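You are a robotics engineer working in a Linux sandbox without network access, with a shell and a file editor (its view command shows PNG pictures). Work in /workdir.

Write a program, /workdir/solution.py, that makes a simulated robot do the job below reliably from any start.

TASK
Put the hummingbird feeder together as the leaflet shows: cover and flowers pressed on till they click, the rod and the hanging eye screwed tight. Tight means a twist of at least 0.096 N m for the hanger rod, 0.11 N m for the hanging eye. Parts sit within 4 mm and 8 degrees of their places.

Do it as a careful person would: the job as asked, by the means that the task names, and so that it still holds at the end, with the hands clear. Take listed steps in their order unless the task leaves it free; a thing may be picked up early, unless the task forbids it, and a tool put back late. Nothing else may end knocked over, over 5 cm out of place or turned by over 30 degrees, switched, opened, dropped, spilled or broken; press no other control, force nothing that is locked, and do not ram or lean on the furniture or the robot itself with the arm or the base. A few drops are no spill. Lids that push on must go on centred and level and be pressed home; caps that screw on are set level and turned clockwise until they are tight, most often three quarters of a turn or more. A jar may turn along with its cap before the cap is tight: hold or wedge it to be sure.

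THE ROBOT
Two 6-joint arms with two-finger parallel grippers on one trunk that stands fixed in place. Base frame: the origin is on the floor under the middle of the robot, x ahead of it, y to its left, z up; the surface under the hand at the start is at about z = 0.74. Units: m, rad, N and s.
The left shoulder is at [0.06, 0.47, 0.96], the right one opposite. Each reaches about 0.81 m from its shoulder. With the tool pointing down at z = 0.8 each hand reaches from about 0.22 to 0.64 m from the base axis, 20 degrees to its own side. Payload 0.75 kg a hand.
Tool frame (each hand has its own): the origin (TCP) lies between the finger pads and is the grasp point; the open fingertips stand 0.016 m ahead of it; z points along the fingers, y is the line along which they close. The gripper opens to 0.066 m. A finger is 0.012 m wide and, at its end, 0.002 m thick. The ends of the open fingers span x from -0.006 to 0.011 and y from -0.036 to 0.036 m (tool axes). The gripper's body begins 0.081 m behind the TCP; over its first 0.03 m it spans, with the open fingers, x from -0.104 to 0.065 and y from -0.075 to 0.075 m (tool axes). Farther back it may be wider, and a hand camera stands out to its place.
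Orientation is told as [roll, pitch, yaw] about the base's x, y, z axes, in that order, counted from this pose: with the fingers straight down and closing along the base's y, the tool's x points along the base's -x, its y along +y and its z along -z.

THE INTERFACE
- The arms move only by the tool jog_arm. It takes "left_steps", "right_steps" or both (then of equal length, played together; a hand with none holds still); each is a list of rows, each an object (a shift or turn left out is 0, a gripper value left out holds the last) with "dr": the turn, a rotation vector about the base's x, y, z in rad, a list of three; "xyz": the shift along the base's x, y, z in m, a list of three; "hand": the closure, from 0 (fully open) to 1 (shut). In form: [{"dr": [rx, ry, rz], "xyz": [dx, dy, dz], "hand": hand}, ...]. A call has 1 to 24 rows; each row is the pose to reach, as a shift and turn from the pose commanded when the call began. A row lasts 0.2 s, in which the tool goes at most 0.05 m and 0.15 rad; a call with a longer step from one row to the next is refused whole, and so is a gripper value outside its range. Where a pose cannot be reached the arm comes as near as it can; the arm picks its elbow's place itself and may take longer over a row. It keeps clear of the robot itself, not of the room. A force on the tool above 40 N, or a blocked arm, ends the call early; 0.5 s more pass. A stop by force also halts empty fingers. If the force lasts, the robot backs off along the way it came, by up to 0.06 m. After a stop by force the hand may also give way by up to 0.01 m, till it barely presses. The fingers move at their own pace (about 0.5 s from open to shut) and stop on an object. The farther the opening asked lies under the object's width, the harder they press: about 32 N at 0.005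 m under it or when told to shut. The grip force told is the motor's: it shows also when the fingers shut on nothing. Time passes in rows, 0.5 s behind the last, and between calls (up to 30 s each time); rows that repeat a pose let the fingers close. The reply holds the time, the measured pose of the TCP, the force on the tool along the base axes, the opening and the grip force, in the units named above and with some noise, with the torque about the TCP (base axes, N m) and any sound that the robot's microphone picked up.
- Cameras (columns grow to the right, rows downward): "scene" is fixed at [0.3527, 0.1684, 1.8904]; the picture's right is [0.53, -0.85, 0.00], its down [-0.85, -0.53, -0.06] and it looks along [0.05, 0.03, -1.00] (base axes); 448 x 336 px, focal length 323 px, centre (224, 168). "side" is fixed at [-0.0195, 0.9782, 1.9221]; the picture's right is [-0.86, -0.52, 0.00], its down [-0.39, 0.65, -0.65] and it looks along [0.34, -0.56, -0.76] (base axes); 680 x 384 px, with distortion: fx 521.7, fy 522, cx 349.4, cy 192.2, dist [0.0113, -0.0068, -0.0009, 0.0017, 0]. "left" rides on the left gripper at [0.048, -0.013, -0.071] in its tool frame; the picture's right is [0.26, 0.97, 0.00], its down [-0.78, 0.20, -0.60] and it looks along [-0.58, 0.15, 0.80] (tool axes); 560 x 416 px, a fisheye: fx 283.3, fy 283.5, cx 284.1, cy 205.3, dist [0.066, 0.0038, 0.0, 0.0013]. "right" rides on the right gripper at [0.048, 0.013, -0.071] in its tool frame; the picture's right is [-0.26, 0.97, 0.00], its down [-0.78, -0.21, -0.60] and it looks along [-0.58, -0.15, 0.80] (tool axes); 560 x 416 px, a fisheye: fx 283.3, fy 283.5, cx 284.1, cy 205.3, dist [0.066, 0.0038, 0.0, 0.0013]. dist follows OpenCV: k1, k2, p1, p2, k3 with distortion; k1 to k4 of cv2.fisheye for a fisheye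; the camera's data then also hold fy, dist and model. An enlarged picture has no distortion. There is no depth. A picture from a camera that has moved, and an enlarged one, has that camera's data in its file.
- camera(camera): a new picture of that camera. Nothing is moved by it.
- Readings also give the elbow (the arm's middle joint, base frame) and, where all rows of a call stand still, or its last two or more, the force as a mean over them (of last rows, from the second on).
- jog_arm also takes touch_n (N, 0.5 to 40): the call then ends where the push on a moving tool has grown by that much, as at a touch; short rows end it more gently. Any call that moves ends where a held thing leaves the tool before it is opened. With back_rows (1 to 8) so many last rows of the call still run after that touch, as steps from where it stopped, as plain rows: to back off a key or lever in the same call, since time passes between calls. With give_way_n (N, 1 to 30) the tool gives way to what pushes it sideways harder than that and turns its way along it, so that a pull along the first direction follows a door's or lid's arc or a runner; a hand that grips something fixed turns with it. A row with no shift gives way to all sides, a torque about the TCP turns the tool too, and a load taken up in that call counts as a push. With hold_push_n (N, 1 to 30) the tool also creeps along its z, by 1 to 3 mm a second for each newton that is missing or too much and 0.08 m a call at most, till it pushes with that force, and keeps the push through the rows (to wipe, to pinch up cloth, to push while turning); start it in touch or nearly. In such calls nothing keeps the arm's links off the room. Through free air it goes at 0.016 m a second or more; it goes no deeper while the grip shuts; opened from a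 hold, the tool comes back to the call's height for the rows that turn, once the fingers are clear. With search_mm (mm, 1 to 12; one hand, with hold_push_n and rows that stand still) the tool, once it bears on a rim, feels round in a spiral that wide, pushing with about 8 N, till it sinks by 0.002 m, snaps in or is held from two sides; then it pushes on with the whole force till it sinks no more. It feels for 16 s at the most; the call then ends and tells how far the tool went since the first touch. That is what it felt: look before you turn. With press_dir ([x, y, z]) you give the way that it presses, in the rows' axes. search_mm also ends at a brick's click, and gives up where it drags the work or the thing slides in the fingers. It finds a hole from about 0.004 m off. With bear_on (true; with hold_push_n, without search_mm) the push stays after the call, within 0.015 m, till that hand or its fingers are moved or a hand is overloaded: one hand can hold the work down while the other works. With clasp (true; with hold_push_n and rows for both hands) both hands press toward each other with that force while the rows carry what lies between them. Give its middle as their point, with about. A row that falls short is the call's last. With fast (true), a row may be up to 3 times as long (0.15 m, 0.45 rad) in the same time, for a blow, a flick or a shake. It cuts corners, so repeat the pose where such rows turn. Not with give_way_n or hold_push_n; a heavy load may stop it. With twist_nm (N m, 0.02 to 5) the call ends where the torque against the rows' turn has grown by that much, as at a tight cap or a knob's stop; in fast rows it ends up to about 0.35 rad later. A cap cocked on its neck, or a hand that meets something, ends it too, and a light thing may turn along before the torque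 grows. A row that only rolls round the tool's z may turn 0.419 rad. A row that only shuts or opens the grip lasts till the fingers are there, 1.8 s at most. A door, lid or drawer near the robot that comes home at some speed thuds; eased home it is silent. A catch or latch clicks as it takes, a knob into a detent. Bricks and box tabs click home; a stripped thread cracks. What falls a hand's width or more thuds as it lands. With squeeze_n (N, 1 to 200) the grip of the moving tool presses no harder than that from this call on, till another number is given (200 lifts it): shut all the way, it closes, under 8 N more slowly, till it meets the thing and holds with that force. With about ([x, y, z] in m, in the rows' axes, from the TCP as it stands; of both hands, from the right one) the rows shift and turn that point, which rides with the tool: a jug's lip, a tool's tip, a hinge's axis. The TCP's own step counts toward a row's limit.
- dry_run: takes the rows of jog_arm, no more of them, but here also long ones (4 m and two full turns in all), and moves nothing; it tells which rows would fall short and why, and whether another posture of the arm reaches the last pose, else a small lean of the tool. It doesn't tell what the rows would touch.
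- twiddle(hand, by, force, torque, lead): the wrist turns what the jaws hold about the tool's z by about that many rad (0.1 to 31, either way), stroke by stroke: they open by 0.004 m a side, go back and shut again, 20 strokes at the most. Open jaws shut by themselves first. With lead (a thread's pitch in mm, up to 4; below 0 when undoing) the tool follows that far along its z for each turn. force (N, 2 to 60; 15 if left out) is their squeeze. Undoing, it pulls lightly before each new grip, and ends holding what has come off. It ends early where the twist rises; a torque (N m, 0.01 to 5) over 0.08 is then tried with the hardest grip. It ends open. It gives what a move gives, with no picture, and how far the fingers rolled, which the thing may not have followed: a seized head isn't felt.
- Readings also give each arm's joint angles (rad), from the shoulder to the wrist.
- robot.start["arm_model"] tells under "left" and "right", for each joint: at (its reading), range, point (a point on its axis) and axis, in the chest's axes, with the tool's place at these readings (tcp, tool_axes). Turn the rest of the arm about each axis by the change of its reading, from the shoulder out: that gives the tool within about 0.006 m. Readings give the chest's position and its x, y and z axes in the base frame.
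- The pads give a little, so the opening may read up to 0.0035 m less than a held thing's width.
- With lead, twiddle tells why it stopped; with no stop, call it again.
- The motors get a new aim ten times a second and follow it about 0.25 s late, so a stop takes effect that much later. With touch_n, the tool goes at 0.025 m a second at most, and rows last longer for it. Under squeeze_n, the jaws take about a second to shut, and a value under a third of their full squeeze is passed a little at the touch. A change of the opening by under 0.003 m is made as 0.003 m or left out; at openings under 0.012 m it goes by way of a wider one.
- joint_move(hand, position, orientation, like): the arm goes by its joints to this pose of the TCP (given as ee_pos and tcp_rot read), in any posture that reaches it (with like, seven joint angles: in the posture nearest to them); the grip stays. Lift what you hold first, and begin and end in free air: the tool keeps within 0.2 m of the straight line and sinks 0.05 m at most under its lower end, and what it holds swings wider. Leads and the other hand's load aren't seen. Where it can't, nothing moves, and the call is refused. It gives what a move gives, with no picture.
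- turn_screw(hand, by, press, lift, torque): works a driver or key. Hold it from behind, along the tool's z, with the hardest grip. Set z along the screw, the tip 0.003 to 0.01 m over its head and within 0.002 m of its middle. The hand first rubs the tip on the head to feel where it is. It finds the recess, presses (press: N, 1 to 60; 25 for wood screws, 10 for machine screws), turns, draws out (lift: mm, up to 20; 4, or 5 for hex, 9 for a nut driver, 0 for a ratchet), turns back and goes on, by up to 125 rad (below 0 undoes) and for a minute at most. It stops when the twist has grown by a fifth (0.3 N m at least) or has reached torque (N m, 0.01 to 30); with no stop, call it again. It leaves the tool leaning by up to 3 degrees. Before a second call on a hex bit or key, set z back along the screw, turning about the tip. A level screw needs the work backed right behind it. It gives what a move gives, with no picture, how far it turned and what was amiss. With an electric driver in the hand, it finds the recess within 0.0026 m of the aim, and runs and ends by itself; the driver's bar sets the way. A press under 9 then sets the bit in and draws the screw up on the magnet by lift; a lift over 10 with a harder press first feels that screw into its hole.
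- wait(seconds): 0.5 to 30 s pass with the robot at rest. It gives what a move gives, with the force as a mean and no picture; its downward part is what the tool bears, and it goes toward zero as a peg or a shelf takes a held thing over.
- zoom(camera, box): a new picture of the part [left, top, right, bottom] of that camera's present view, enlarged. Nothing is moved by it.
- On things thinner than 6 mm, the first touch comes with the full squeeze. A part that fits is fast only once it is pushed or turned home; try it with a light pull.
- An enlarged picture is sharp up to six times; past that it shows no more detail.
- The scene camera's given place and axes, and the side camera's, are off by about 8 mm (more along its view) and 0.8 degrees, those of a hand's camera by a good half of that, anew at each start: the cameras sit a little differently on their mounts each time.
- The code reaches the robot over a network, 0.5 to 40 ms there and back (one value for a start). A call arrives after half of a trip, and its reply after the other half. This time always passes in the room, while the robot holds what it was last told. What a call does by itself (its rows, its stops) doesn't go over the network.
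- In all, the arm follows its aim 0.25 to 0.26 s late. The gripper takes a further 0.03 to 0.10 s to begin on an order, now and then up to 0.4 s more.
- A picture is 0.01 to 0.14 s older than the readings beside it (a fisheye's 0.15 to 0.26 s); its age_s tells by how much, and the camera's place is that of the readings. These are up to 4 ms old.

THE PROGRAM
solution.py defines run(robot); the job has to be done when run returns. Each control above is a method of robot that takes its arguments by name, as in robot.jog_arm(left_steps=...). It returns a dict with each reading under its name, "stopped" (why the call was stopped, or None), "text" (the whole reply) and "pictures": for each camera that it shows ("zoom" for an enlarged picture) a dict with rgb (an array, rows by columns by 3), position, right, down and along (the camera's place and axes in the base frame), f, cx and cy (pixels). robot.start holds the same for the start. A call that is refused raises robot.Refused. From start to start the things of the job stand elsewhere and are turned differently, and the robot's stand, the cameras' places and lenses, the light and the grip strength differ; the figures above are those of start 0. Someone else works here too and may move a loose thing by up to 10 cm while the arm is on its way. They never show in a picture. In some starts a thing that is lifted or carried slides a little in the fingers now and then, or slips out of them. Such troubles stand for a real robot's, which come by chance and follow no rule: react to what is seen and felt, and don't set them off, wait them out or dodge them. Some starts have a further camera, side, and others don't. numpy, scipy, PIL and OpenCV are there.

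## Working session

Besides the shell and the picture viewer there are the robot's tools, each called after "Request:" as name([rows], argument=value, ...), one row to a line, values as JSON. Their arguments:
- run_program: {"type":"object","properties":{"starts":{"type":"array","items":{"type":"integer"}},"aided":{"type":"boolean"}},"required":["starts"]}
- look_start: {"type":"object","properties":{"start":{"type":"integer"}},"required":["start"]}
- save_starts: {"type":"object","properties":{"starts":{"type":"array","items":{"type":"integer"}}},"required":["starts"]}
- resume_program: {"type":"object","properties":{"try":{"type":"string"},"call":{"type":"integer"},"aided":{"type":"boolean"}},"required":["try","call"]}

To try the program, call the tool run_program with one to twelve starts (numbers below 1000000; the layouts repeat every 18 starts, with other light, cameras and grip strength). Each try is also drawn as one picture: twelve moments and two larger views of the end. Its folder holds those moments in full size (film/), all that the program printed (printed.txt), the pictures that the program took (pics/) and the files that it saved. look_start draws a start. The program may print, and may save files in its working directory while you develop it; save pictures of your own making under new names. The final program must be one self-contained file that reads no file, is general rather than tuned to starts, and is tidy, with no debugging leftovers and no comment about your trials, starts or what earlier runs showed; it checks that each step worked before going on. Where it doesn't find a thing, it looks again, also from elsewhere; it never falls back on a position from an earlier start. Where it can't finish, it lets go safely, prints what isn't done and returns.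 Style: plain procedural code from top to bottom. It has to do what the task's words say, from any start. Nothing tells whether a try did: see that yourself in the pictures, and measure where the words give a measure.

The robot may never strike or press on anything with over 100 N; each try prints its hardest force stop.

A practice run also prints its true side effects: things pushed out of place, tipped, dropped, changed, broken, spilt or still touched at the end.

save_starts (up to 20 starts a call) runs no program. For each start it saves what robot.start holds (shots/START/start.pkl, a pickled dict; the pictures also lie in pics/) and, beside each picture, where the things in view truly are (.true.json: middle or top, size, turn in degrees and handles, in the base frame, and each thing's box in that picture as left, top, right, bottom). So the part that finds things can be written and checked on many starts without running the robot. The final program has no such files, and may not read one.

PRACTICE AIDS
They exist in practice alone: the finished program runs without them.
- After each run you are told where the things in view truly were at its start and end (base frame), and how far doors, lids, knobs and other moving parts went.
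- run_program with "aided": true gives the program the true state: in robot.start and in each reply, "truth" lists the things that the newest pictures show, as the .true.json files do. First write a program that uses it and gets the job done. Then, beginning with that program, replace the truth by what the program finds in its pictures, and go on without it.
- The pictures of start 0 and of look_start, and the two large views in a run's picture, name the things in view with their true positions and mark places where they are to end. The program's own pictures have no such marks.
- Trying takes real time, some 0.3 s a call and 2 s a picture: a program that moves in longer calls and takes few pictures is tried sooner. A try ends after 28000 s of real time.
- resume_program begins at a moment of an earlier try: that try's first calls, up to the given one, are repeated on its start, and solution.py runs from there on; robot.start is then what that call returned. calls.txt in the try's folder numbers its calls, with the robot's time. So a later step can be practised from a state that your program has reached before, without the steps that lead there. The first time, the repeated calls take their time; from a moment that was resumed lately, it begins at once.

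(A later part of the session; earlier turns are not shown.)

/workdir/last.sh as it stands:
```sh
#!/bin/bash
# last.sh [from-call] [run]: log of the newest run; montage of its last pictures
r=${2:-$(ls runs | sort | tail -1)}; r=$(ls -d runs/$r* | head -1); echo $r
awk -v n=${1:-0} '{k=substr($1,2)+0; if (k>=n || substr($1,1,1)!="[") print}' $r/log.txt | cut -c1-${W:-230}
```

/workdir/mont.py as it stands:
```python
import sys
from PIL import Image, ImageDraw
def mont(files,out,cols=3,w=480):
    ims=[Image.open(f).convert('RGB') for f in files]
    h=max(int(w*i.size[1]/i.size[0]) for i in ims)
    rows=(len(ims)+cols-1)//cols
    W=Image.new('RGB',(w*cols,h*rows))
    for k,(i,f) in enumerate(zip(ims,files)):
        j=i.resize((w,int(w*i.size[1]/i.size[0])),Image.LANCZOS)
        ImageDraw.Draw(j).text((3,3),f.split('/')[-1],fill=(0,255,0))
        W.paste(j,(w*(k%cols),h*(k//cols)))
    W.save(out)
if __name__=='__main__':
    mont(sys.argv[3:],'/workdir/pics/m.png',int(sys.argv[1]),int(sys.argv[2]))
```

Request:
resume_program(try="027_start0", call=324)

```text
start 0: the program ran to its end; ended at 818 s after 23 calls; force stops 0; side effects: none; picture: runs/029_start0/film.png
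truly, at the start (base frame, m): nectar bowl middle [0.559, 0.286, 0.757], turned -135.0 degrees; perch ring middle [0.45, 0.585, 0.751], turned -90.0 degrees; ant moat middle [0.693, -0.178, 0.752], turned 27.0 degrees; feeder cover middle [0.565, 0.023, 0.757], turned -94.0 degrees; feeding flower middle [0.364, 0.07, 0.754], turned -90.0 degrees; feeding flower middle [0.364, 0.008, 0.754], turned -90.0 degrees; feeding flower middle [0.364, -0.054, 0.754], turned -90.0 degrees; feeding flower middle [0.447, 0.099, 0.754], turned -168.0 degrees; feeding flower middle [0.55, 0.13, 0.75], turned 11.0 degrees; hanger rod middle [0.618, 0.606, 0.753], turned -180.0 degrees; hanging eye middle [0.422, -0.117, 0.765], turned -90.0 degrees; cream parts tray middle [0.482, -0.025, 0.747], turned -90.0 degrees
truly, at the end (base frame, m): nectar bowl middle [0.44, 0.232, 0.757], turned 146.0 degrees; perch ring middle [0.439, 0.233, 0.759], turned 116.0 degrees; ant moat middle [0.693, -0.178, 0.752], turned 27.0 degrees; feeder cover middle [0.44, 0.232, 0.781], turned 45.0 degrees; feeding flower middle [0.471, 0.201, 0.781], turned -84.0 degrees; feeding flower middle [0.479, 0.252, 0.781], turned -14.0 degrees; feeding flower middle [0.433, 0.275, 0.781], turned 70.0 degrees; feeding flower middle [0.42, 0.192, 0.781], turned 56.0 degrees; feeding flower middle [0.396, 0.238, 0.781], turned -57.0 degrees; hanger rod middle [0.44, 0.232, 0.835], turned -167.0 degrees; hanging eye middle [0.422, -0.117, 0.765], turned -90.0 degrees; cream parts tray middle [0.482, -0.025, 0.747], turned -90.0 degrees; hummingbird feeder leaflet middle [0.814, 0.287, 0.873], turned -92.0 degrees; cream parts tray middle [0.49, 0.596, 0.747], turned -90.0 degrees
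solution.py:665: RuntimeWarning: invalid value encountered in scalar divide
  return pose_of(x), (confirmed - sum(m.absent for m in matches)) / sum(m.total for m in matches)
```

```bash
cd /workdir && W=520 ./last.sh; python3 mont.py 3 560 $(ls runs/029*/v*.jpg | sed -n '2p;4p;8p')
```

```text
runs/029_start0
[332] locate rod -0.02 [ 0.83 -0.08 -0.12] [-0.31  0.01  0.11] v0332_1
[332] (array([-0.35,  0.75,  7.46]), array([ 0.15, -0.27,  0.11]))
[338] lower 8.8 [ 0.28 -0.47 -7.99] False [0.9, -0.6, 3.0] []
[339] CHECKPOINT collar
[340] twiddle [-1.06 -0.49  2.02] None ['fingers rolled: 6.283', 'strokes: 4'] [-0.01, 0.0, 0.04] 672.2 0.0483
[341] locate cover 0.39 [-1.31 -0.39  0.  ] [-0.  0. -0.] v0341_2
[341] locate rod 0.29 [-1.65 -0.09  3.07] [0.61 0.33 0.08] v0341_3
[341] (array([-0.43,  0.31, 10.41]), array([-0.45,  0.09,  0.19]))
[342] twiddle [  1.13  -0.63 -11.12] None ['fingers rolled: 6.283', 'strokes: 4'] [-0.11, -0.21, -0.02] 736.8 0.0659
[343] locate cover -0.06 [ 1.91 -1.01 -0.  ] [-0.    0.   -0.12] v0343_4
[343] locate rod -0.06 [-0.56 -0.24  1.93] [1.97 0.97 0.47] v0343_5
[343] (array([ 0.16, -2.16, 11.65]), array([-2.27,  1.3 ,  0.79]))
[344] twiddle [0.05 0.57 2.29] None ['fingers rolled: 6.283', 'strokes: 3'] [-0.01, 0.03, 0.05] 772.6 0.0473
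[345] locate cover -0.03 [-1.82  0.85  0.  ] [-0.    0.    0.11] v0345_6
[345] locate rod 0.03 [ 0.12 -0.08 -0.11] [ 0.2   0.03 -0.04] v0345_7
[345] (array([-0.02, -0.06,  8.77]), array([-2.34,  1.46,  0.63]))
[346] twiddle [-1.73 -1.44  1.01] None ['fingers rolled: 6.283', 'strokes: 3'] [0.16, 0.15, 0.02] 817.5 0.0659
[347] locate cover -0.01 [-3.72  0.08  0.  ] [0.  0.  0.1] v0347_8
[347] locate rod nan [0. 0. 0.] [ 0.  0. -0.] v0347_9
[347] (array([-1.22,  1.83,  2.5 ]), array([-1.69,  1.2 ,  0.45]))
```

```bash
cd /workdir && ls && wc -l src/*.py dev/*.py && cat build.sh last.sh && cat src/10_base.py src/20_arm.py
```

```text
__pycache__
build.sh
dev
last.sh
look1.py
mont.py
pics
runs
shots
solution.py
src
start0
    95 src/10_base.py
   186 src/20_arm.py
    93 src/22_paths.py
   107 src/25_shapes.py
   100 src/30_pictures.py
    85 src/35_fit.py
   147 src/40_find.py
   141 src/50_calib.py
   218 src/60_handle.py
    28 src/70_steps.py
    28 dev/ana0.py
    26 dev/ana1.py
    10 dev/ana10.py
    24 dev/ana11.py
    12 dev/ana12.py
    18 dev/ana2.py
    69 dev/ana3.py
     9 dev/ana4.py
    10 dev/ana5.py
    23 dev/ana6.py
    26 dev/ana7.py
    11 dev/ana8.py
     6 dev/ana9.py
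    22 dev/calib_off.py
    72 dev/d.py
    29 dev/e1.py
    17 dev/e2.py
    23 dev/e3.py
    11 dev/e4.py
    19 dev/e5.py
    29 dev/e6.py
    35 dev/e7.py
    14 dev/e8.py
    46 dev/kin.py
     9 dev/lay.py
    56 dev/lib0.py
    21 dev/libk.py
    21 dev/plot.py
     7 dev/q.py
    14 dev/r1.py
    35 dev/r2.py
    19 dev/r3.py
    21 dev/r4.py
    26 dev/r5.py
    26 dev/r6.py
    14 dev/r7.py
    18 dev/r8.py
    92 dev/shapefit.py
     7 dev/t1.py
    22 dev/t2.py
    11 dev/t3.py
     8 dev/t4.py
    12 dev/t5.py
     9 dev/t6.py
    68 dev/tail.py
   151 dev/vis0.py
    15 dev/x1.py
  2471 total
#!/bin/bash
# build.sh [dev files...]  -> solution.py
cd /workdir; cat src/[0-9]*.py > solution.py
for f in "$@"; do cat dev/$f.py >> solution.py; done
python3 -m py_compile solution.py
#!/bin/bash
# last.sh [from-call] [run]: log of the newest run; montage of its last pictures
r=${2:-$(ls runs | sort | tail -1)}; r=$(ls -d runs/$r* | head -1); echo $r
awk -v n=${1:-0} '{k=substr($1,2)+0; if (k>=n || substr($1,1,1)!="[") print}' $r/log.txt | cut -c1-${W:-230}
"""Put the hummingbird feeder together: ring, cover, flowers, rod, moat, hanging eye."""
from types import SimpleNamespace

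import cv2
import numpy as np
from scipy.spatial.transform import Rotation

SIDES = ('left', 'right')
TABLE = 0.74
TRAY = 0.744
UP = np.array([0.0, 0.0, 1.0])
MM = 0.001

world = SimpleNamespace()


class Trouble(Exception):
    """A step did not work; it may be tried again."""


# ---------------------------------------------------------------- geometry

def unit(v):
    return v / np.maximum(np.linalg.norm(v, axis=-1, keepdims=True), 1e-12)


def turn(vector):
    return cv2.Rodrigues(np.array(vector, float))[0]


def turn_vector(R):
    return Rotation.from_matrix(R).as_rotvec()


def frame(R=None, p=(0, 0, 0)):
    T = np.eye(4)
    T[:3, 3] = p
    if R is not None:
        T[:3, :3] = R
    return T


def inverse(T):
    return frame(T[:3, :3].T, -T[:3, :3].T @ T[:3, 3])


def apply(T, points):
    return np.asarray(points) @ T[:3, :3].T + T[:3, 3]


def shifted(T, shift):
    return frame(T[:3, :3], T[:3, 3] + shift)


def twist(x):
    """The pose given by a rotation vector and a shift."""
    return frame(turn(x[:3]), x[3:])


def twist_jacobian(pose_of, x):
    """How pose_of(x) turns about the origin and shifts with each element of x."""
    back = inverse(pose_of(x))
    columns = []
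    for step in np.eye(len(x)) * 1e-6:
        D = pose_of(x + step) @ back
        columns.append([D[2, 1], D[0, 2], D[1, 0], *D[:3, 3]])
    return np.array(columns).T / 1e-6


def between(A, B, share):
    spin = turn_vector(B[:3, :3] @ A[:3, :3].T)
    return frame(turn(spin * share) @ A[:3, :3], A[:3, 3] + (B[:3, 3] - A[:3, 3]) * share)


def turn_between(A, B):
    return np.linalg.norm(turn_vector(B[:3, :3] @ A[:3, :3].T))


def heading(angle):
    return np.array([np.cos(angle), np.sin(angle), 0.0])


def angle_between(a, b):
    return np.arccos(np.clip(unit(a) @ unit(b), -1, 1))


def gap(a, b):
    """The level distance between two points."""
    return np.hypot(a[0] - b[0], a[1] - b[1])


def tool_axes(yaw, lean=0.0):
    """Fingers down with the camera behind them as seen along yaw; the tips lean on along yaw."""
    return turn(UP * yaw) @ turn([0, -lean, 0]) @ np.diag([-1.0, 1.0, -1.0])


# ---------------------------------------------------------------- the arms

JOINT_LOW = np.array([-2.9, -1.6, 0.64, -2.4, 0.3, -2.95])
JOINT_HIGH = np.array([2.9, 1.15, 2.9, 2.4, 2.1, 2.95])
FLANGE = np.array([[0.0, 0.0, 1.0], [0.0, 1.0, 0.0], [-1.0, 0.0, 0.0]])
PLAY = np.array([0.004, 0.02, 0.008, 0.004, 0.004, 0.004])
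BACK_OFF = np.array([0.012, 0.04, 0.03, 0.02, 0.03, 0.0])
BACK_OFF_SHARES = (0.5, 1.0, 1.0, 0.6, 0.3, 0.15, 0.0, 0.0)
OPEN = 0.066


def call(control, **arguments):
    reply = getattr(world.robot, control)(**arguments)
    if 'left_ee_pos' in reply:
        world.reading = reply
    return reply


def describe_arm(start, side):
    """Link lengths from the robot's own model; errors holds joint zeros, stand and camera mount."""
    model = start['arm_model'][side]
    shoulder, elbow, wrist = np.array(model['point'])[[1, 3, 5]]
    upper = elbow - shoulder
    bend = np.arctan2(upper @ np.cross(model['axis'][1], UP), upper[2]) - model['at'][1]
    return SimpleNamespace(
        shoulder=shoulder + start['chest position'], upper=np.linalg.norm(upper), bend=bend,
        fore=np.linalg.norm(wrist - elbow), hand=np.linalg.norm(model['tcp'] - wrist),
        mount=inverse(read_pose(side)) @ told_pose(start['pictures'][side]), errors=np.zeros(18),
        play=PLAY.copy(), lead=np.zeros(6), parked=False)


def forward(side, q):
    arm = world.arms[side]
    swing = turn(UP * q[0])
    elbow = arm.shoulder + swing @ turn([0, q[1] + arm.bend, 0]) @ UP * arm.upper
    fore = swing @ turn([0, q[1] + q[2] - np.pi / 2, 0])
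    R = fore @ turn([q[3], 0, 0]) @ turn([0, q[4], 0]) @ turn([q[5], 0, 0]) @ FLANGE
    return frame(R, elbow + fore[:, 0] * arm.fore + R[:, 2] * arm.hand)


def backward(side, T):
    """The joint angles, elbow up, for a pose of the tool; a pose too far gives the stretched arm."""
    arm = world.arms[side]
    w = T[:3, 3] - T[:3, 2] * arm.hand - arm.shoulder
    out, far = np.hypot(w[0], w[1]), np.linalg.norm(w)
    cosine = (arm.upper ** 2 + far ** 2 - arm.fore ** 2) / (2 * arm.upper * far)
    upper = np.arctan2(out, w[2]) - np.arccos(np.clip(cosine, -1, 1))
    pitch = np.arctan2(arm.upper * np.cos(upper) - w[2], out - arm.upper * np.sin(upper))
    swing, lift = np.arctan2(w[1], w[0]), upper - arm.bend
    M = (turn(UP * swing) @ turn([0, pitch, 0])).T @ T[:3, :3] @ FLANGE.T
    return np.array([swing, lift, pitch - lift + np.pi / 2, np.arctan2(M[1, 0], -M[2, 0]),
                     np.arccos(np.clip(M[0, 0], -1, 1)), np.arctan2(M[0, 1], M[0, 2])])


def stand(side, errors):
    shoulder = frame(None, world.arms[side].shoulder)
    return shoulder @ twist(errors[6:12]) @ inverse(shoulder)


def true_tool(side, q, errors=None):
    errors = world.arms[side].errors if errors is None else errors
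    return stand(side, errors) @ forward(side, q + errors[:6])


def true_camera(side, q, errors=None):
    errors = world.arms[side].errors if errors is None else errors
    return true_tool(side, q, errors) @ world.arms[side].mount @ twist(errors[12:])


def joints_for(side, T):
    """The joint readings at which the tool truly has the pose T."""
    errors = world.arms[side].errors
    return backward(side, inverse(stand(side, errors)) @ T) - errors[:6]


def within_limits(q):
    return bool(np.all(q > JOINT_LOW) and np.all(q < JOINT_HIGH))


def read_pose(side):
    R = Rotation.from_euler('xyz', world.reading[side + '_tcp_rot']).as_matrix()
    return frame(R @ tool_axes(0.0), world.reading[side + '_ee_pos'])


def joints(side):
    return backward(side, read_pose(side))


def tool(side):
    return true_tool(side, joints(side))


def opening(side):
    return world.reading[side + '_finger_gap']


def rows_between(start, poses):
    return [dict(xyz=(T[:3, 3] - start[:3, 3]).tolist(), dr=turn_vector(T[:3, :3] @ start[:3, :3].T).tolist())
            for T in poses]


def aims_along(side, path):
    """What to tell the joints so that they run along path: each has to be led by its play."""
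    arm = world.arms[side]
    here = anchor = joints(side)
    lead, aims = arm.lead, []
    for q in path:
        moved = np.abs(q - anchor) > 0.0015
        new = np.where(moved, np.sign(q - anchor) * arm.play, lead)
        if np.abs(new - lead).max() > 0.012:
            aims.append(here + new)
        aims.append(q + new)
        here, lead, anchor = q, new, np.where(moved, q, anchor)
    return aims, lead


def follow(side, path, **options):
    """Run through a list of joint readings; gives the reason if the robot stopped early."""
    arm = world.arms[side]
    aims, lead = aims_along(side, path)
    poses = [forward(side, joints(side) + arm.lead)]
    for q in aims:
        start, end = poses[-1], forward(side, q)
        count = int(max(np.linalg.norm(end[:3, 3] - start[:3, 3]) / 0.048, turn_between(start, end) / 0.145)) + 1
        poses += [between(start, end, (k + 1) / count) for k in range(count)]
    turned_back = (arm.lead * lead < 0) & (np.abs(path[-1] - joints(side)).max() < 0.3)
    arm.parked, arm.lead = False, lead
    for first in range(0, len(poses) - 1, 24):
        rows = rows_between(poses[first], poses[first + 1:first + 25])
        stopped = call('jog_arm', **{side + '_steps': rows}, **options)['stopped']
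        if stopped:
            arm.lead = lead * ('as far along' in stopped)
            return stopped
    arm.play += turned_back * np.clip(0.15 * np.sign(lead) * (path[-1] - joints(side)), -0.2 * PLAY, 0.2 * PLAY)
    arm.play = np.clip(arm.play, 0.4 * PLAY, 2 * PLAY)
    arm.lead = np.sign(lead) * arm.play
    return None


def check_free(side, stopped):
    if stopped:
        raise Trouble(f'the {side} arm was stopped: {stopped}')


def eased(side, joints_at, stride):
    """Points of the path joints_at(0..1) that start and end gently and fit into rows."""
    fine = [forward(side, joints_at(share)) for share in np.linspace(0, 1, 13)]
    need = max(max(np.linalg.norm(b[:3, 3] - a[:3, 3]) / stride, turn_between(a, b) / 0.13)
               for a, b in zip(fine, fine[1:]))
    count = int(need * 12) + 3
    speed = np.minimum(1.0, np.minimum(np.arange(1, count + 1), np.arange(count, 0, -1)) / 3.0)
    speed = np.r_[speed[:1], speed] if count > 4 else speed
    return [joints_at(share) for share in np.cumsum(speed) / speed.sum()]


def swing_to(side, goal, stride=0.04):
    """Go to the joint readings goal, each joint turning evenly."""
    start = joints(side)
    check_free(side, follow(side, eased(side, lambda share: start + share * (goal - start), stride) + [goal]))


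def line_to(side, goal, stride=0.02, **options):
    """Go straight to the true pose goal; gives the reason if the robot stopped early."""
    start = tool(side)
    return follow(side, eased(side, lambda share: joints_for(side, between(start, goal, share)), stride), **options)


def settle(side, goal, tolerance, tries=5):
    """Come to rest at goal from above, so that each joint's friction is taken up for going down."""
    q = joints_for(side, goal)
    way = np.sign(joints_for(side, shifted(goal, -0.01 * UP)) - q)
    way[[0, 1, 3]] = -1, 1, way[3] if abs(q[3]) > 0.15 else -1
    for count in range(tries):
        aim = q + (joints(side) - q) * (0.5 if count > 1 else 0.0)
        check_free(side, follow(side, [aim - way * BACK_OFF * share for share in BACK_OFF_SHARES]))
        miss = tool(side)[:3, 3] - goal[:3, 3]
        if np.linalg.norm(miss * (1, 1, 0.3)) < tolerance:
            return


def set_opening(side, width, squeeze=200):
    closure = float(np.clip(1 - width / OPEN, 0, 1))
    call('jog_arm', **{side + '_steps': [dict(hand=closure)]}, squeeze_n=squeeze)
```

```bash
cd /workdir && cat src/22_paths.py src/25_shapes.py src/30_pictures.py
```

```text
# ---------------------------------------------------------------- keeping clear of things

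TIP, TIP_HALF = np.array([0.002, 0.0, 0.0155]), 0.0075
BLOCKS = np.array([[[-0.030, -0.077, -0.115], [0.030, 0.077, -0.072]],
                   [[0.030, -0.028, -0.105], [0.070, 0.028, -0.062]],
                   [[-0.108, -0.030, -0.140], [-0.030, 0.030, -0.085]],
                   [[-0.050, -0.050, -0.240], [0.050, 0.050, -0.115]]])


def corners(low, high):
    return np.array([[x, y, z] for x in (low[0], high[0]) for y in (low[1], high[1]) for z in (low[2], high[2])])


def hand_corners(width):
    half = width / 2
    return np.vstack([corners(TIP - (TIP_HALF, half + 0.003, 0), TIP + (TIP_HALF, half + 0.003, 0)),
                      corners((-0.030, -half - 0.028, -0.050), (0.030, half + 0.028, -0.050)),
                      *[corners(*block) for block in BLOCKS]])


def hand_distance(points, width):
    """About how far the nearest of the points, in the tool's axes, is from the hand."""
    x, y, z = np.abs(points[:, 0] - TIP[0]), np.abs(points[:, 1]) - width / 2, points[:, 2]
    back = np.clip(TIP[2] - z, 0, 0.066)
    fingers = np.max([z - TIP[2], -0.075 - z, x - TIP_HALF - 0.36 * back, -y, y - 0.003 - 0.38 * back], axis=0)
    blocks = np.maximum(BLOCKS[:, None, 0] - points, points - BLOCKS[:, None, 1]).max(axis=2)
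    return min(fingers.min(), blocks.min())


def obstacles(*spared):
    """Points on everything that stands on the table, but for the spared parts."""
    clouds = [apply(part.pose, KINDS[part.kind].cloud) for part in world.parts
              if not any(part is other for other in spared)]
    return np.vstack(clouds + [world.fixed])


def clearance(T, width, cloud):
    """The room that the hand at pose T has from the table and the cloud."""
    near = cloud[np.linalg.norm(cloud - apply(T, (0, 0, -0.06)), axis=1) < 0.2]
    room = apply(T, hand_corners(width))[:, 2].min() - TRAY
    return min(room, hand_distance(apply(inverse(T), near), width)) if len(near) else room


def load_clearance(kind, T, cloud):
    """The room that a carried part at pose T has from the table and the cloud."""
    shape = KINDS[kind]
    points = apply(inverse(T), cloud)
    outside = np.max([np.hypot(points[:, 0], points[:, 1]) - shape.radius, -points[:, 2],
                      points[:, 2] - shape.height], axis=0)
    return min(outside.min(initial=1.0), apply(T, shape.cloud)[:, 2].min() - TRAY)


def raised(side, T, level):
    """T lifted to level, and drawn toward the shoulder where the arm would fall short."""
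    arm = world.arms[side]
    T = shifted(T, max(0.0, level - T[2, 3]) * UP)
    wrist = T[:3, 3] - T[:3, 2] * arm.hand - arm.shoulder
    room = np.sqrt((arm.upper + arm.fore - 0.02) ** 2 - wrist[2] ** 2) / np.hypot(wrist[0], wrist[1])
    return shifted(T, wrist * (1, 1, 0) * min(0.0, room - 1))


def travel(side, goal, load=None, margin=0.016):
    """Go to the true pose goal: up as little as clears everything, across, and down."""
    start, cloud, width = tool(side), obstacles(load), opening(side)

    def room(q):
        T = true_tool(side, q)
        carried = load_clearance(load.kind, T @ load.in_hand, cloud) if load else 1.0
        return min(clearance(T, width, cloud), carried)

    for level in np.arange(min(start[2, 3], goal[2, 3]), 1.12, 0.015):
        high = [raised(side, T, level) for T in (start, goal)]
        first, last = [joints_for(side, T) for T in high]
        if all(room(first + share * (last - first)) > margin for share in np.linspace(0, 1, 17)):
            break
    if high[0][2, 3] > start[2, 3] + 0.004:
        check_free(side, line_to(side, high[0], 0.025))
    swing_to(side, last, 0.025 if load else 0.04)
    if high[1][2, 3] > goal[2, 3] + 0.004:
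        check_free(side, line_to(side, goal, 0.025))


def withdraw(side):
    """Take an empty hand up and out of the way of the other arm and of the scene camera."""
    arm = world.arms[side]
    if not arm.parked:
        outward = 0.9 if side == 'left' else -0.9
        if tool(side)[2, 3] < 0.9:
            line_to(side, raised(side, tool(side), 0.92), 0.03)
        travel(side, frame(tool_axes(outward), arm.shoulder + 0.28 * heading(outward) + 0.1 * UP), margin=0.04)
        arm.parked = True


# ---------------------------------------------------------------- the parts' shapes (mm)

def around(radius, height, angles):
    return np.c_[radius * np.cos(angles), radius * np.sin(angles), np.full(len(angles), height)]


def lathe(profile, pose=None, spacing=1.5):
    """Rows of a point and the normals on its two sides, wherever a turned body can show an outline.

    The profile is a list of (radius, height) with the solid on its left."""
    profile = np.array(profile, float)
    along = np.diff(profile, axis=0)
    normals = unit(np.c_[along[:, 1], -along[:, 0]])
    rows = []
    for k, (radius, height) in enumerate(profile[:-1]):
        count = int(np.clip(2 * np.pi * radius / spacing, 24, 200))
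        angles = np.arange(count) * 2 * np.pi / count
        if k and along[k - 1, 0] * along[k, 1] > along[k - 1, 1] * along[k, 0]:
            rows.append(np.c_[around(radius, height, angles), around(*normals[k - 1], angles),
                              around(*normals[k], angles)])
        steps = int(np.linalg.norm(along[k]) / spacing + 0.5) if normals[k, 0] > 0.01 else 0
        for share in (np.arange(steps) + 0.5) / max(steps, 1):
            rows.append(np.c_[around(*(profile[k] + share * along[k]), angles),
                              around(*normals[k], angles - np.pi / count),
                              around(*normals[k], angles + np.pi / count)])
    rows = np.vstack(rows).reshape(-1, 3, 3)
    if pose is not None:
        rows = rows @ pose[:3, :3].T
        rows[:, 0] += pose[:3, 3]
    rows[:, 0] *= MM
    return rows


def hoop(radius, wire, height=0.0):
    angles = np.arange(18) * np.pi / 8
    return np.c_[radius + wire * np.cos(angles), height + wire * np.sin(angles)]


def disc(radius, low, high):
    return [(0, low), (radius, low), (radius, high), (0, high)]


def fifths(radius):
    return [frame(turn(UP * angle), radius * heading(angle)) for angle in np.arange(5) * 2 * np.pi / 5]


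def make_kind(colour, radius, height, pieces, solid=(), sheen=0.0):
    """solid holds the slices that hide outlines; a face seen at a cosine under sheen is too pale to measure."""
    rows = np.vstack(pieces)
    cells = np.unique(np.round(rows[:, 0] / (3 * MM)), axis=0, return_index=True)[1]
    return SimpleNamespace(colour=colour, radius=radius * MM, height=height * MM, rows=rows, cloud=rows[cells, 0],
                           discs=np.reshape(solid, (-1, 4)) * MM, sheen=sheen)


def slices(profile, middle=(0, 0)):
    """Level discs (x, y, z, radius) through a solid turned body."""
    profile = np.array(profile, float)
    points = np.vstack([np.linspace(a, b, int(abs(b[1] - a[1]) / 1.5) + 2) for a, b in zip(profile, profile[1:])])
    return [(*middle[:2], height, radius) for radius, height in np.unique(points, axis=0)]


def make_kinds():
    lying = frame(turn([0, np.pi / 2, 0]))
    bowl = [(61.4, 10.8), (65.9, 10.8), (65.9, 12.6), (61.4, 12.6), (61.4, 34), (0, 34)]
    stem = [(0, 0), (7.3, 0), (8, 0.8), (8, 7.5), (10.75, 7.5), (10.9, 16.5)]
    petal = disc(7.55, 20, 21)
    rod = [(0, 0), (2, 0), (3.8, 4), (3.8, 31), (9, 31), (9, 55), (3.8, 55), (3.8, 97.1), (8.8, 97.1), (8.8, 103.6),
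           (2.75, 103.6), (2.75, 132), (1.7, 135.3), (0, 135.3)]
    moat = [(0, 0), (23.9, 0), (24.8, 0.7), (25, 20.2), (23.9, 20.9), (0, 20.9)]
    return dict(
        bowl=make_kind('clear', 66, 34, [lathe(bowl)], slices(bowl)),
        ring=make_kind('red', 95, 14, [
            lathe([(64, 0.4), (66.4, 0.4), (66.4, 13.3), (62.9, 13.3), (62.9, 0.4), (64, 0.4)]),
            lathe(hoop(92, 2.85, 7.3), None, 3),
            *[lathe([(2.4, 70), (2.4, 86)], shifted(pose @ lying, 7.3 * UP)) for pose in fifths(0)]]),
        cover=make_kind('red', 66, 27, [
            lathe([(63, 0), (65.9, 0), (65.9, 7.7), (62.9, 11), (16, 11), (16, 25.3), (14.5, 26.8), (0, 26.8)]),
            *[lathe([(12, 11), (8.4, 11), (8.4, 9.3), (12, 9.3)], pose) for pose in fifths(44)]], sheen=0.15),
        flower=make_kind('gold', 14, 21, [lathe(stem, None, 0.8), *[lathe(petal, pose, 0.8) for pose in fifths(6.6)]],
                         sum([slices(petal, pose[:3, 3]) for pose in fifths(6.6)], slices(stem)), 0.3),
        rod=make_kind('gold', 9, 135, [lathe(rod)], slices(rod)),
        moat=make_kind('red', 25, 24, [lathe(moat), lathe(disc(7, 20, 24))], slices(moat), 0.15),
        eye=make_kind('gold', 15, 42, [lathe(disc(8.8, 0, 16), None, 0.8),
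                                       lathe(hoop(12.3, 2.5), shifted(lying, 27.3 * UP))], slices(disc(8.8, 0, 16))))


KINDS = make_kinds()


def outline(kind, eye, most):
    """Points of the outline seen from eye, and their outward normals, in the part's axes."""
    rows, discs = KINDS[kind].rows, KINDS[kind].discs
    facing = np.einsum('nkj,nj->nk', rows[:, 1:], unit(eye - rows[:, 0]))
    found = np.flatnonzero((facing.min(axis=1) < 0) & (facing.max(axis=1) > KINDS[kind].sheen))
    points = rows[found, 0]
    normals = unit(np.einsum('nkj,nk->nj', rows[found, 1:], np.abs(facing[found, ::-1])))
    rays = points + 0.15 * MM * normals - eye
    crossing = eye[:2] + rays[:, None, :2] * ((discs[:, 2] - eye[2]) / rays[:, 2:])[:, :, None]
    free = np.flatnonzero(np.all(np.linalg.norm(crossing - discs[:, :2], axis=2) > discs[:, 3], axis=1))
    free = free[np.linspace(0, len(free) - 1, min(most, len(free))).astype(int)]
    return points[free], normals[free]


def middle(part):
    return apply(part.pose, (0, 0, KINDS[part.kind].height / 2))


# ---------------------------------------------------------------- pictures

def told_pose(picture):
    axes = np.array([picture['right'], picture['down'], picture['along']]).T
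    return frame(Rotation.from_matrix(axes).as_matrix(), picture['position'])


def pixels(view, X):
    """Where points given in the camera's axes lie in the picture."""
    if view.get('model') == 'fisheye':
        off = np.hypot(X[..., 0], X[..., 1])
        angle = np.arctan2(off, X[..., 2])
        scale = angle * np.polyval([*view['dist'][::-1], 1], angle ** 2) / np.maximum(off, 1e-12)
    else:
        scale = 1 / np.maximum(X[..., 2], 1e-6)
    focal = np.array([view['f'], view.get('fy', view['f'])])
    return X[..., :2] * scale[..., None] * focal + (view['cx'] - 0.5, view['cy'] - 0.5)


def project(view, points):
    return pixels(view, apply(inverse(view['pose']), points))


def sample(image, places):
    places = places.astype(np.float32)
    return cv2.remap(image, places[..., 0], places[..., 1], cv2.INTER_LINEAR)


def camera_pose(view, errors=None):
    if view['camera'] == 'scene':
        return told_pose(view) @ twist(world.scene_errors if errors is None else errors)
    return true_camera(view['camera'], view['joints'], errors)


def as_view(camera, picture):
    view = dict(picture, camera=camera)
    if camera in SIDES:
        view['joints'] = backward(camera, told_pose(view) @ inverse(world.arms[camera].mount))
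    view['pose'] = camera_pose(view)
    return view


def wide_view(camera):
    return as_view(camera, call('camera', camera=camera)['pictures'][camera])


def close_view(camera, points):
    """An enlarged picture that holds the given points, as far as the camera sees them."""
    lens = world.lenses[camera]
    pose = camera_pose(dict(lens, camera=camera, joints=joints(camera) if camera in SIDES else None))
    places = project(dict(lens, pose=pose), points)
    size = np.array(lens['rgb'].shape[1::-1])
    low, high = np.clip(places.min(0), 0, size), np.clip(places.max(0), 0, size)
    half = np.clip((high - low).max() / 2, 45, size.min() / 2)
    middle = np.clip((low + high) / 2, half, size - half)
    box = np.r_[middle - half, middle + half].astype(int).tolist()
    return as_view(camera, call('zoom', camera=camera, box=box)['pictures']['zoom'])


def white_of(rgb):
    """The colour that this camera gives to the cream trays."""
    colours = rgb[::3, ::3].reshape(-1, 3).astype(np.float32)
    return np.median(colours[colours[:, 2] >= np.percentile(colours[:, 2], 90)], axis=0)


def ramp(values, zero, one):
    return np.clip((values - zero) / (one - zero), 0, 1)


def colour_share(colours, colour):
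    """From 0 to 1: how much white-balanced colours look like the given material."""
    red, green, blue = np.moveaxis(colours + 0.03, -1, 0)
    if colour == 'red':
        return ramp(green / red, 0.62, 0.46) * ramp(red, 0.14, 0.22) * ramp(blue / green, 0.62, 0.8)
    if colour == 'gold':
        return ramp(blue / green, 0.62, 0.48) * ramp(green / red, 0.45, 0.55) * ramp(red, 0.16, 0.26)
    if colour == 'clear':
        return ramp(blue / red, 0.72, 0.8) * ramp(red, 0.3, 0.4)
    return ramp(blue / red, 0.85, 0.92) * ramp(red, 0.5, 0.6)


def balanced(view):
    if 'balanced' not in view:
        view['balanced'] = cv2.GaussianBlur(view['rgb'] / world.white[view['camera']], (0, 0), 0.6)
    return view['balanced']


def top_view(views, low, high, height):
    """The pictures laid onto a level plane, one pixel to a millimetre; rows run along x."""
    grid = np.stack(np.meshgrid(*[np.arange(low[k], high[k], MM) for k in (0, 1)], [height], indexing='ij'), -1)
    image = np.zeros(grid.shape[:2] + (3,), np.float32)
    best = np.zeros(grid.shape[:2])
    for view in views:
        places = project(view, grid[:, :, 0])
        inside = np.minimum(places, np.array(view['rgb'].shape[1::-1]) - 1 - places).min(axis=2)
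        image[inside > best] = sample(balanced(view), places)[inside > best]
        best = np.maximum(best, inside)
    return image
```

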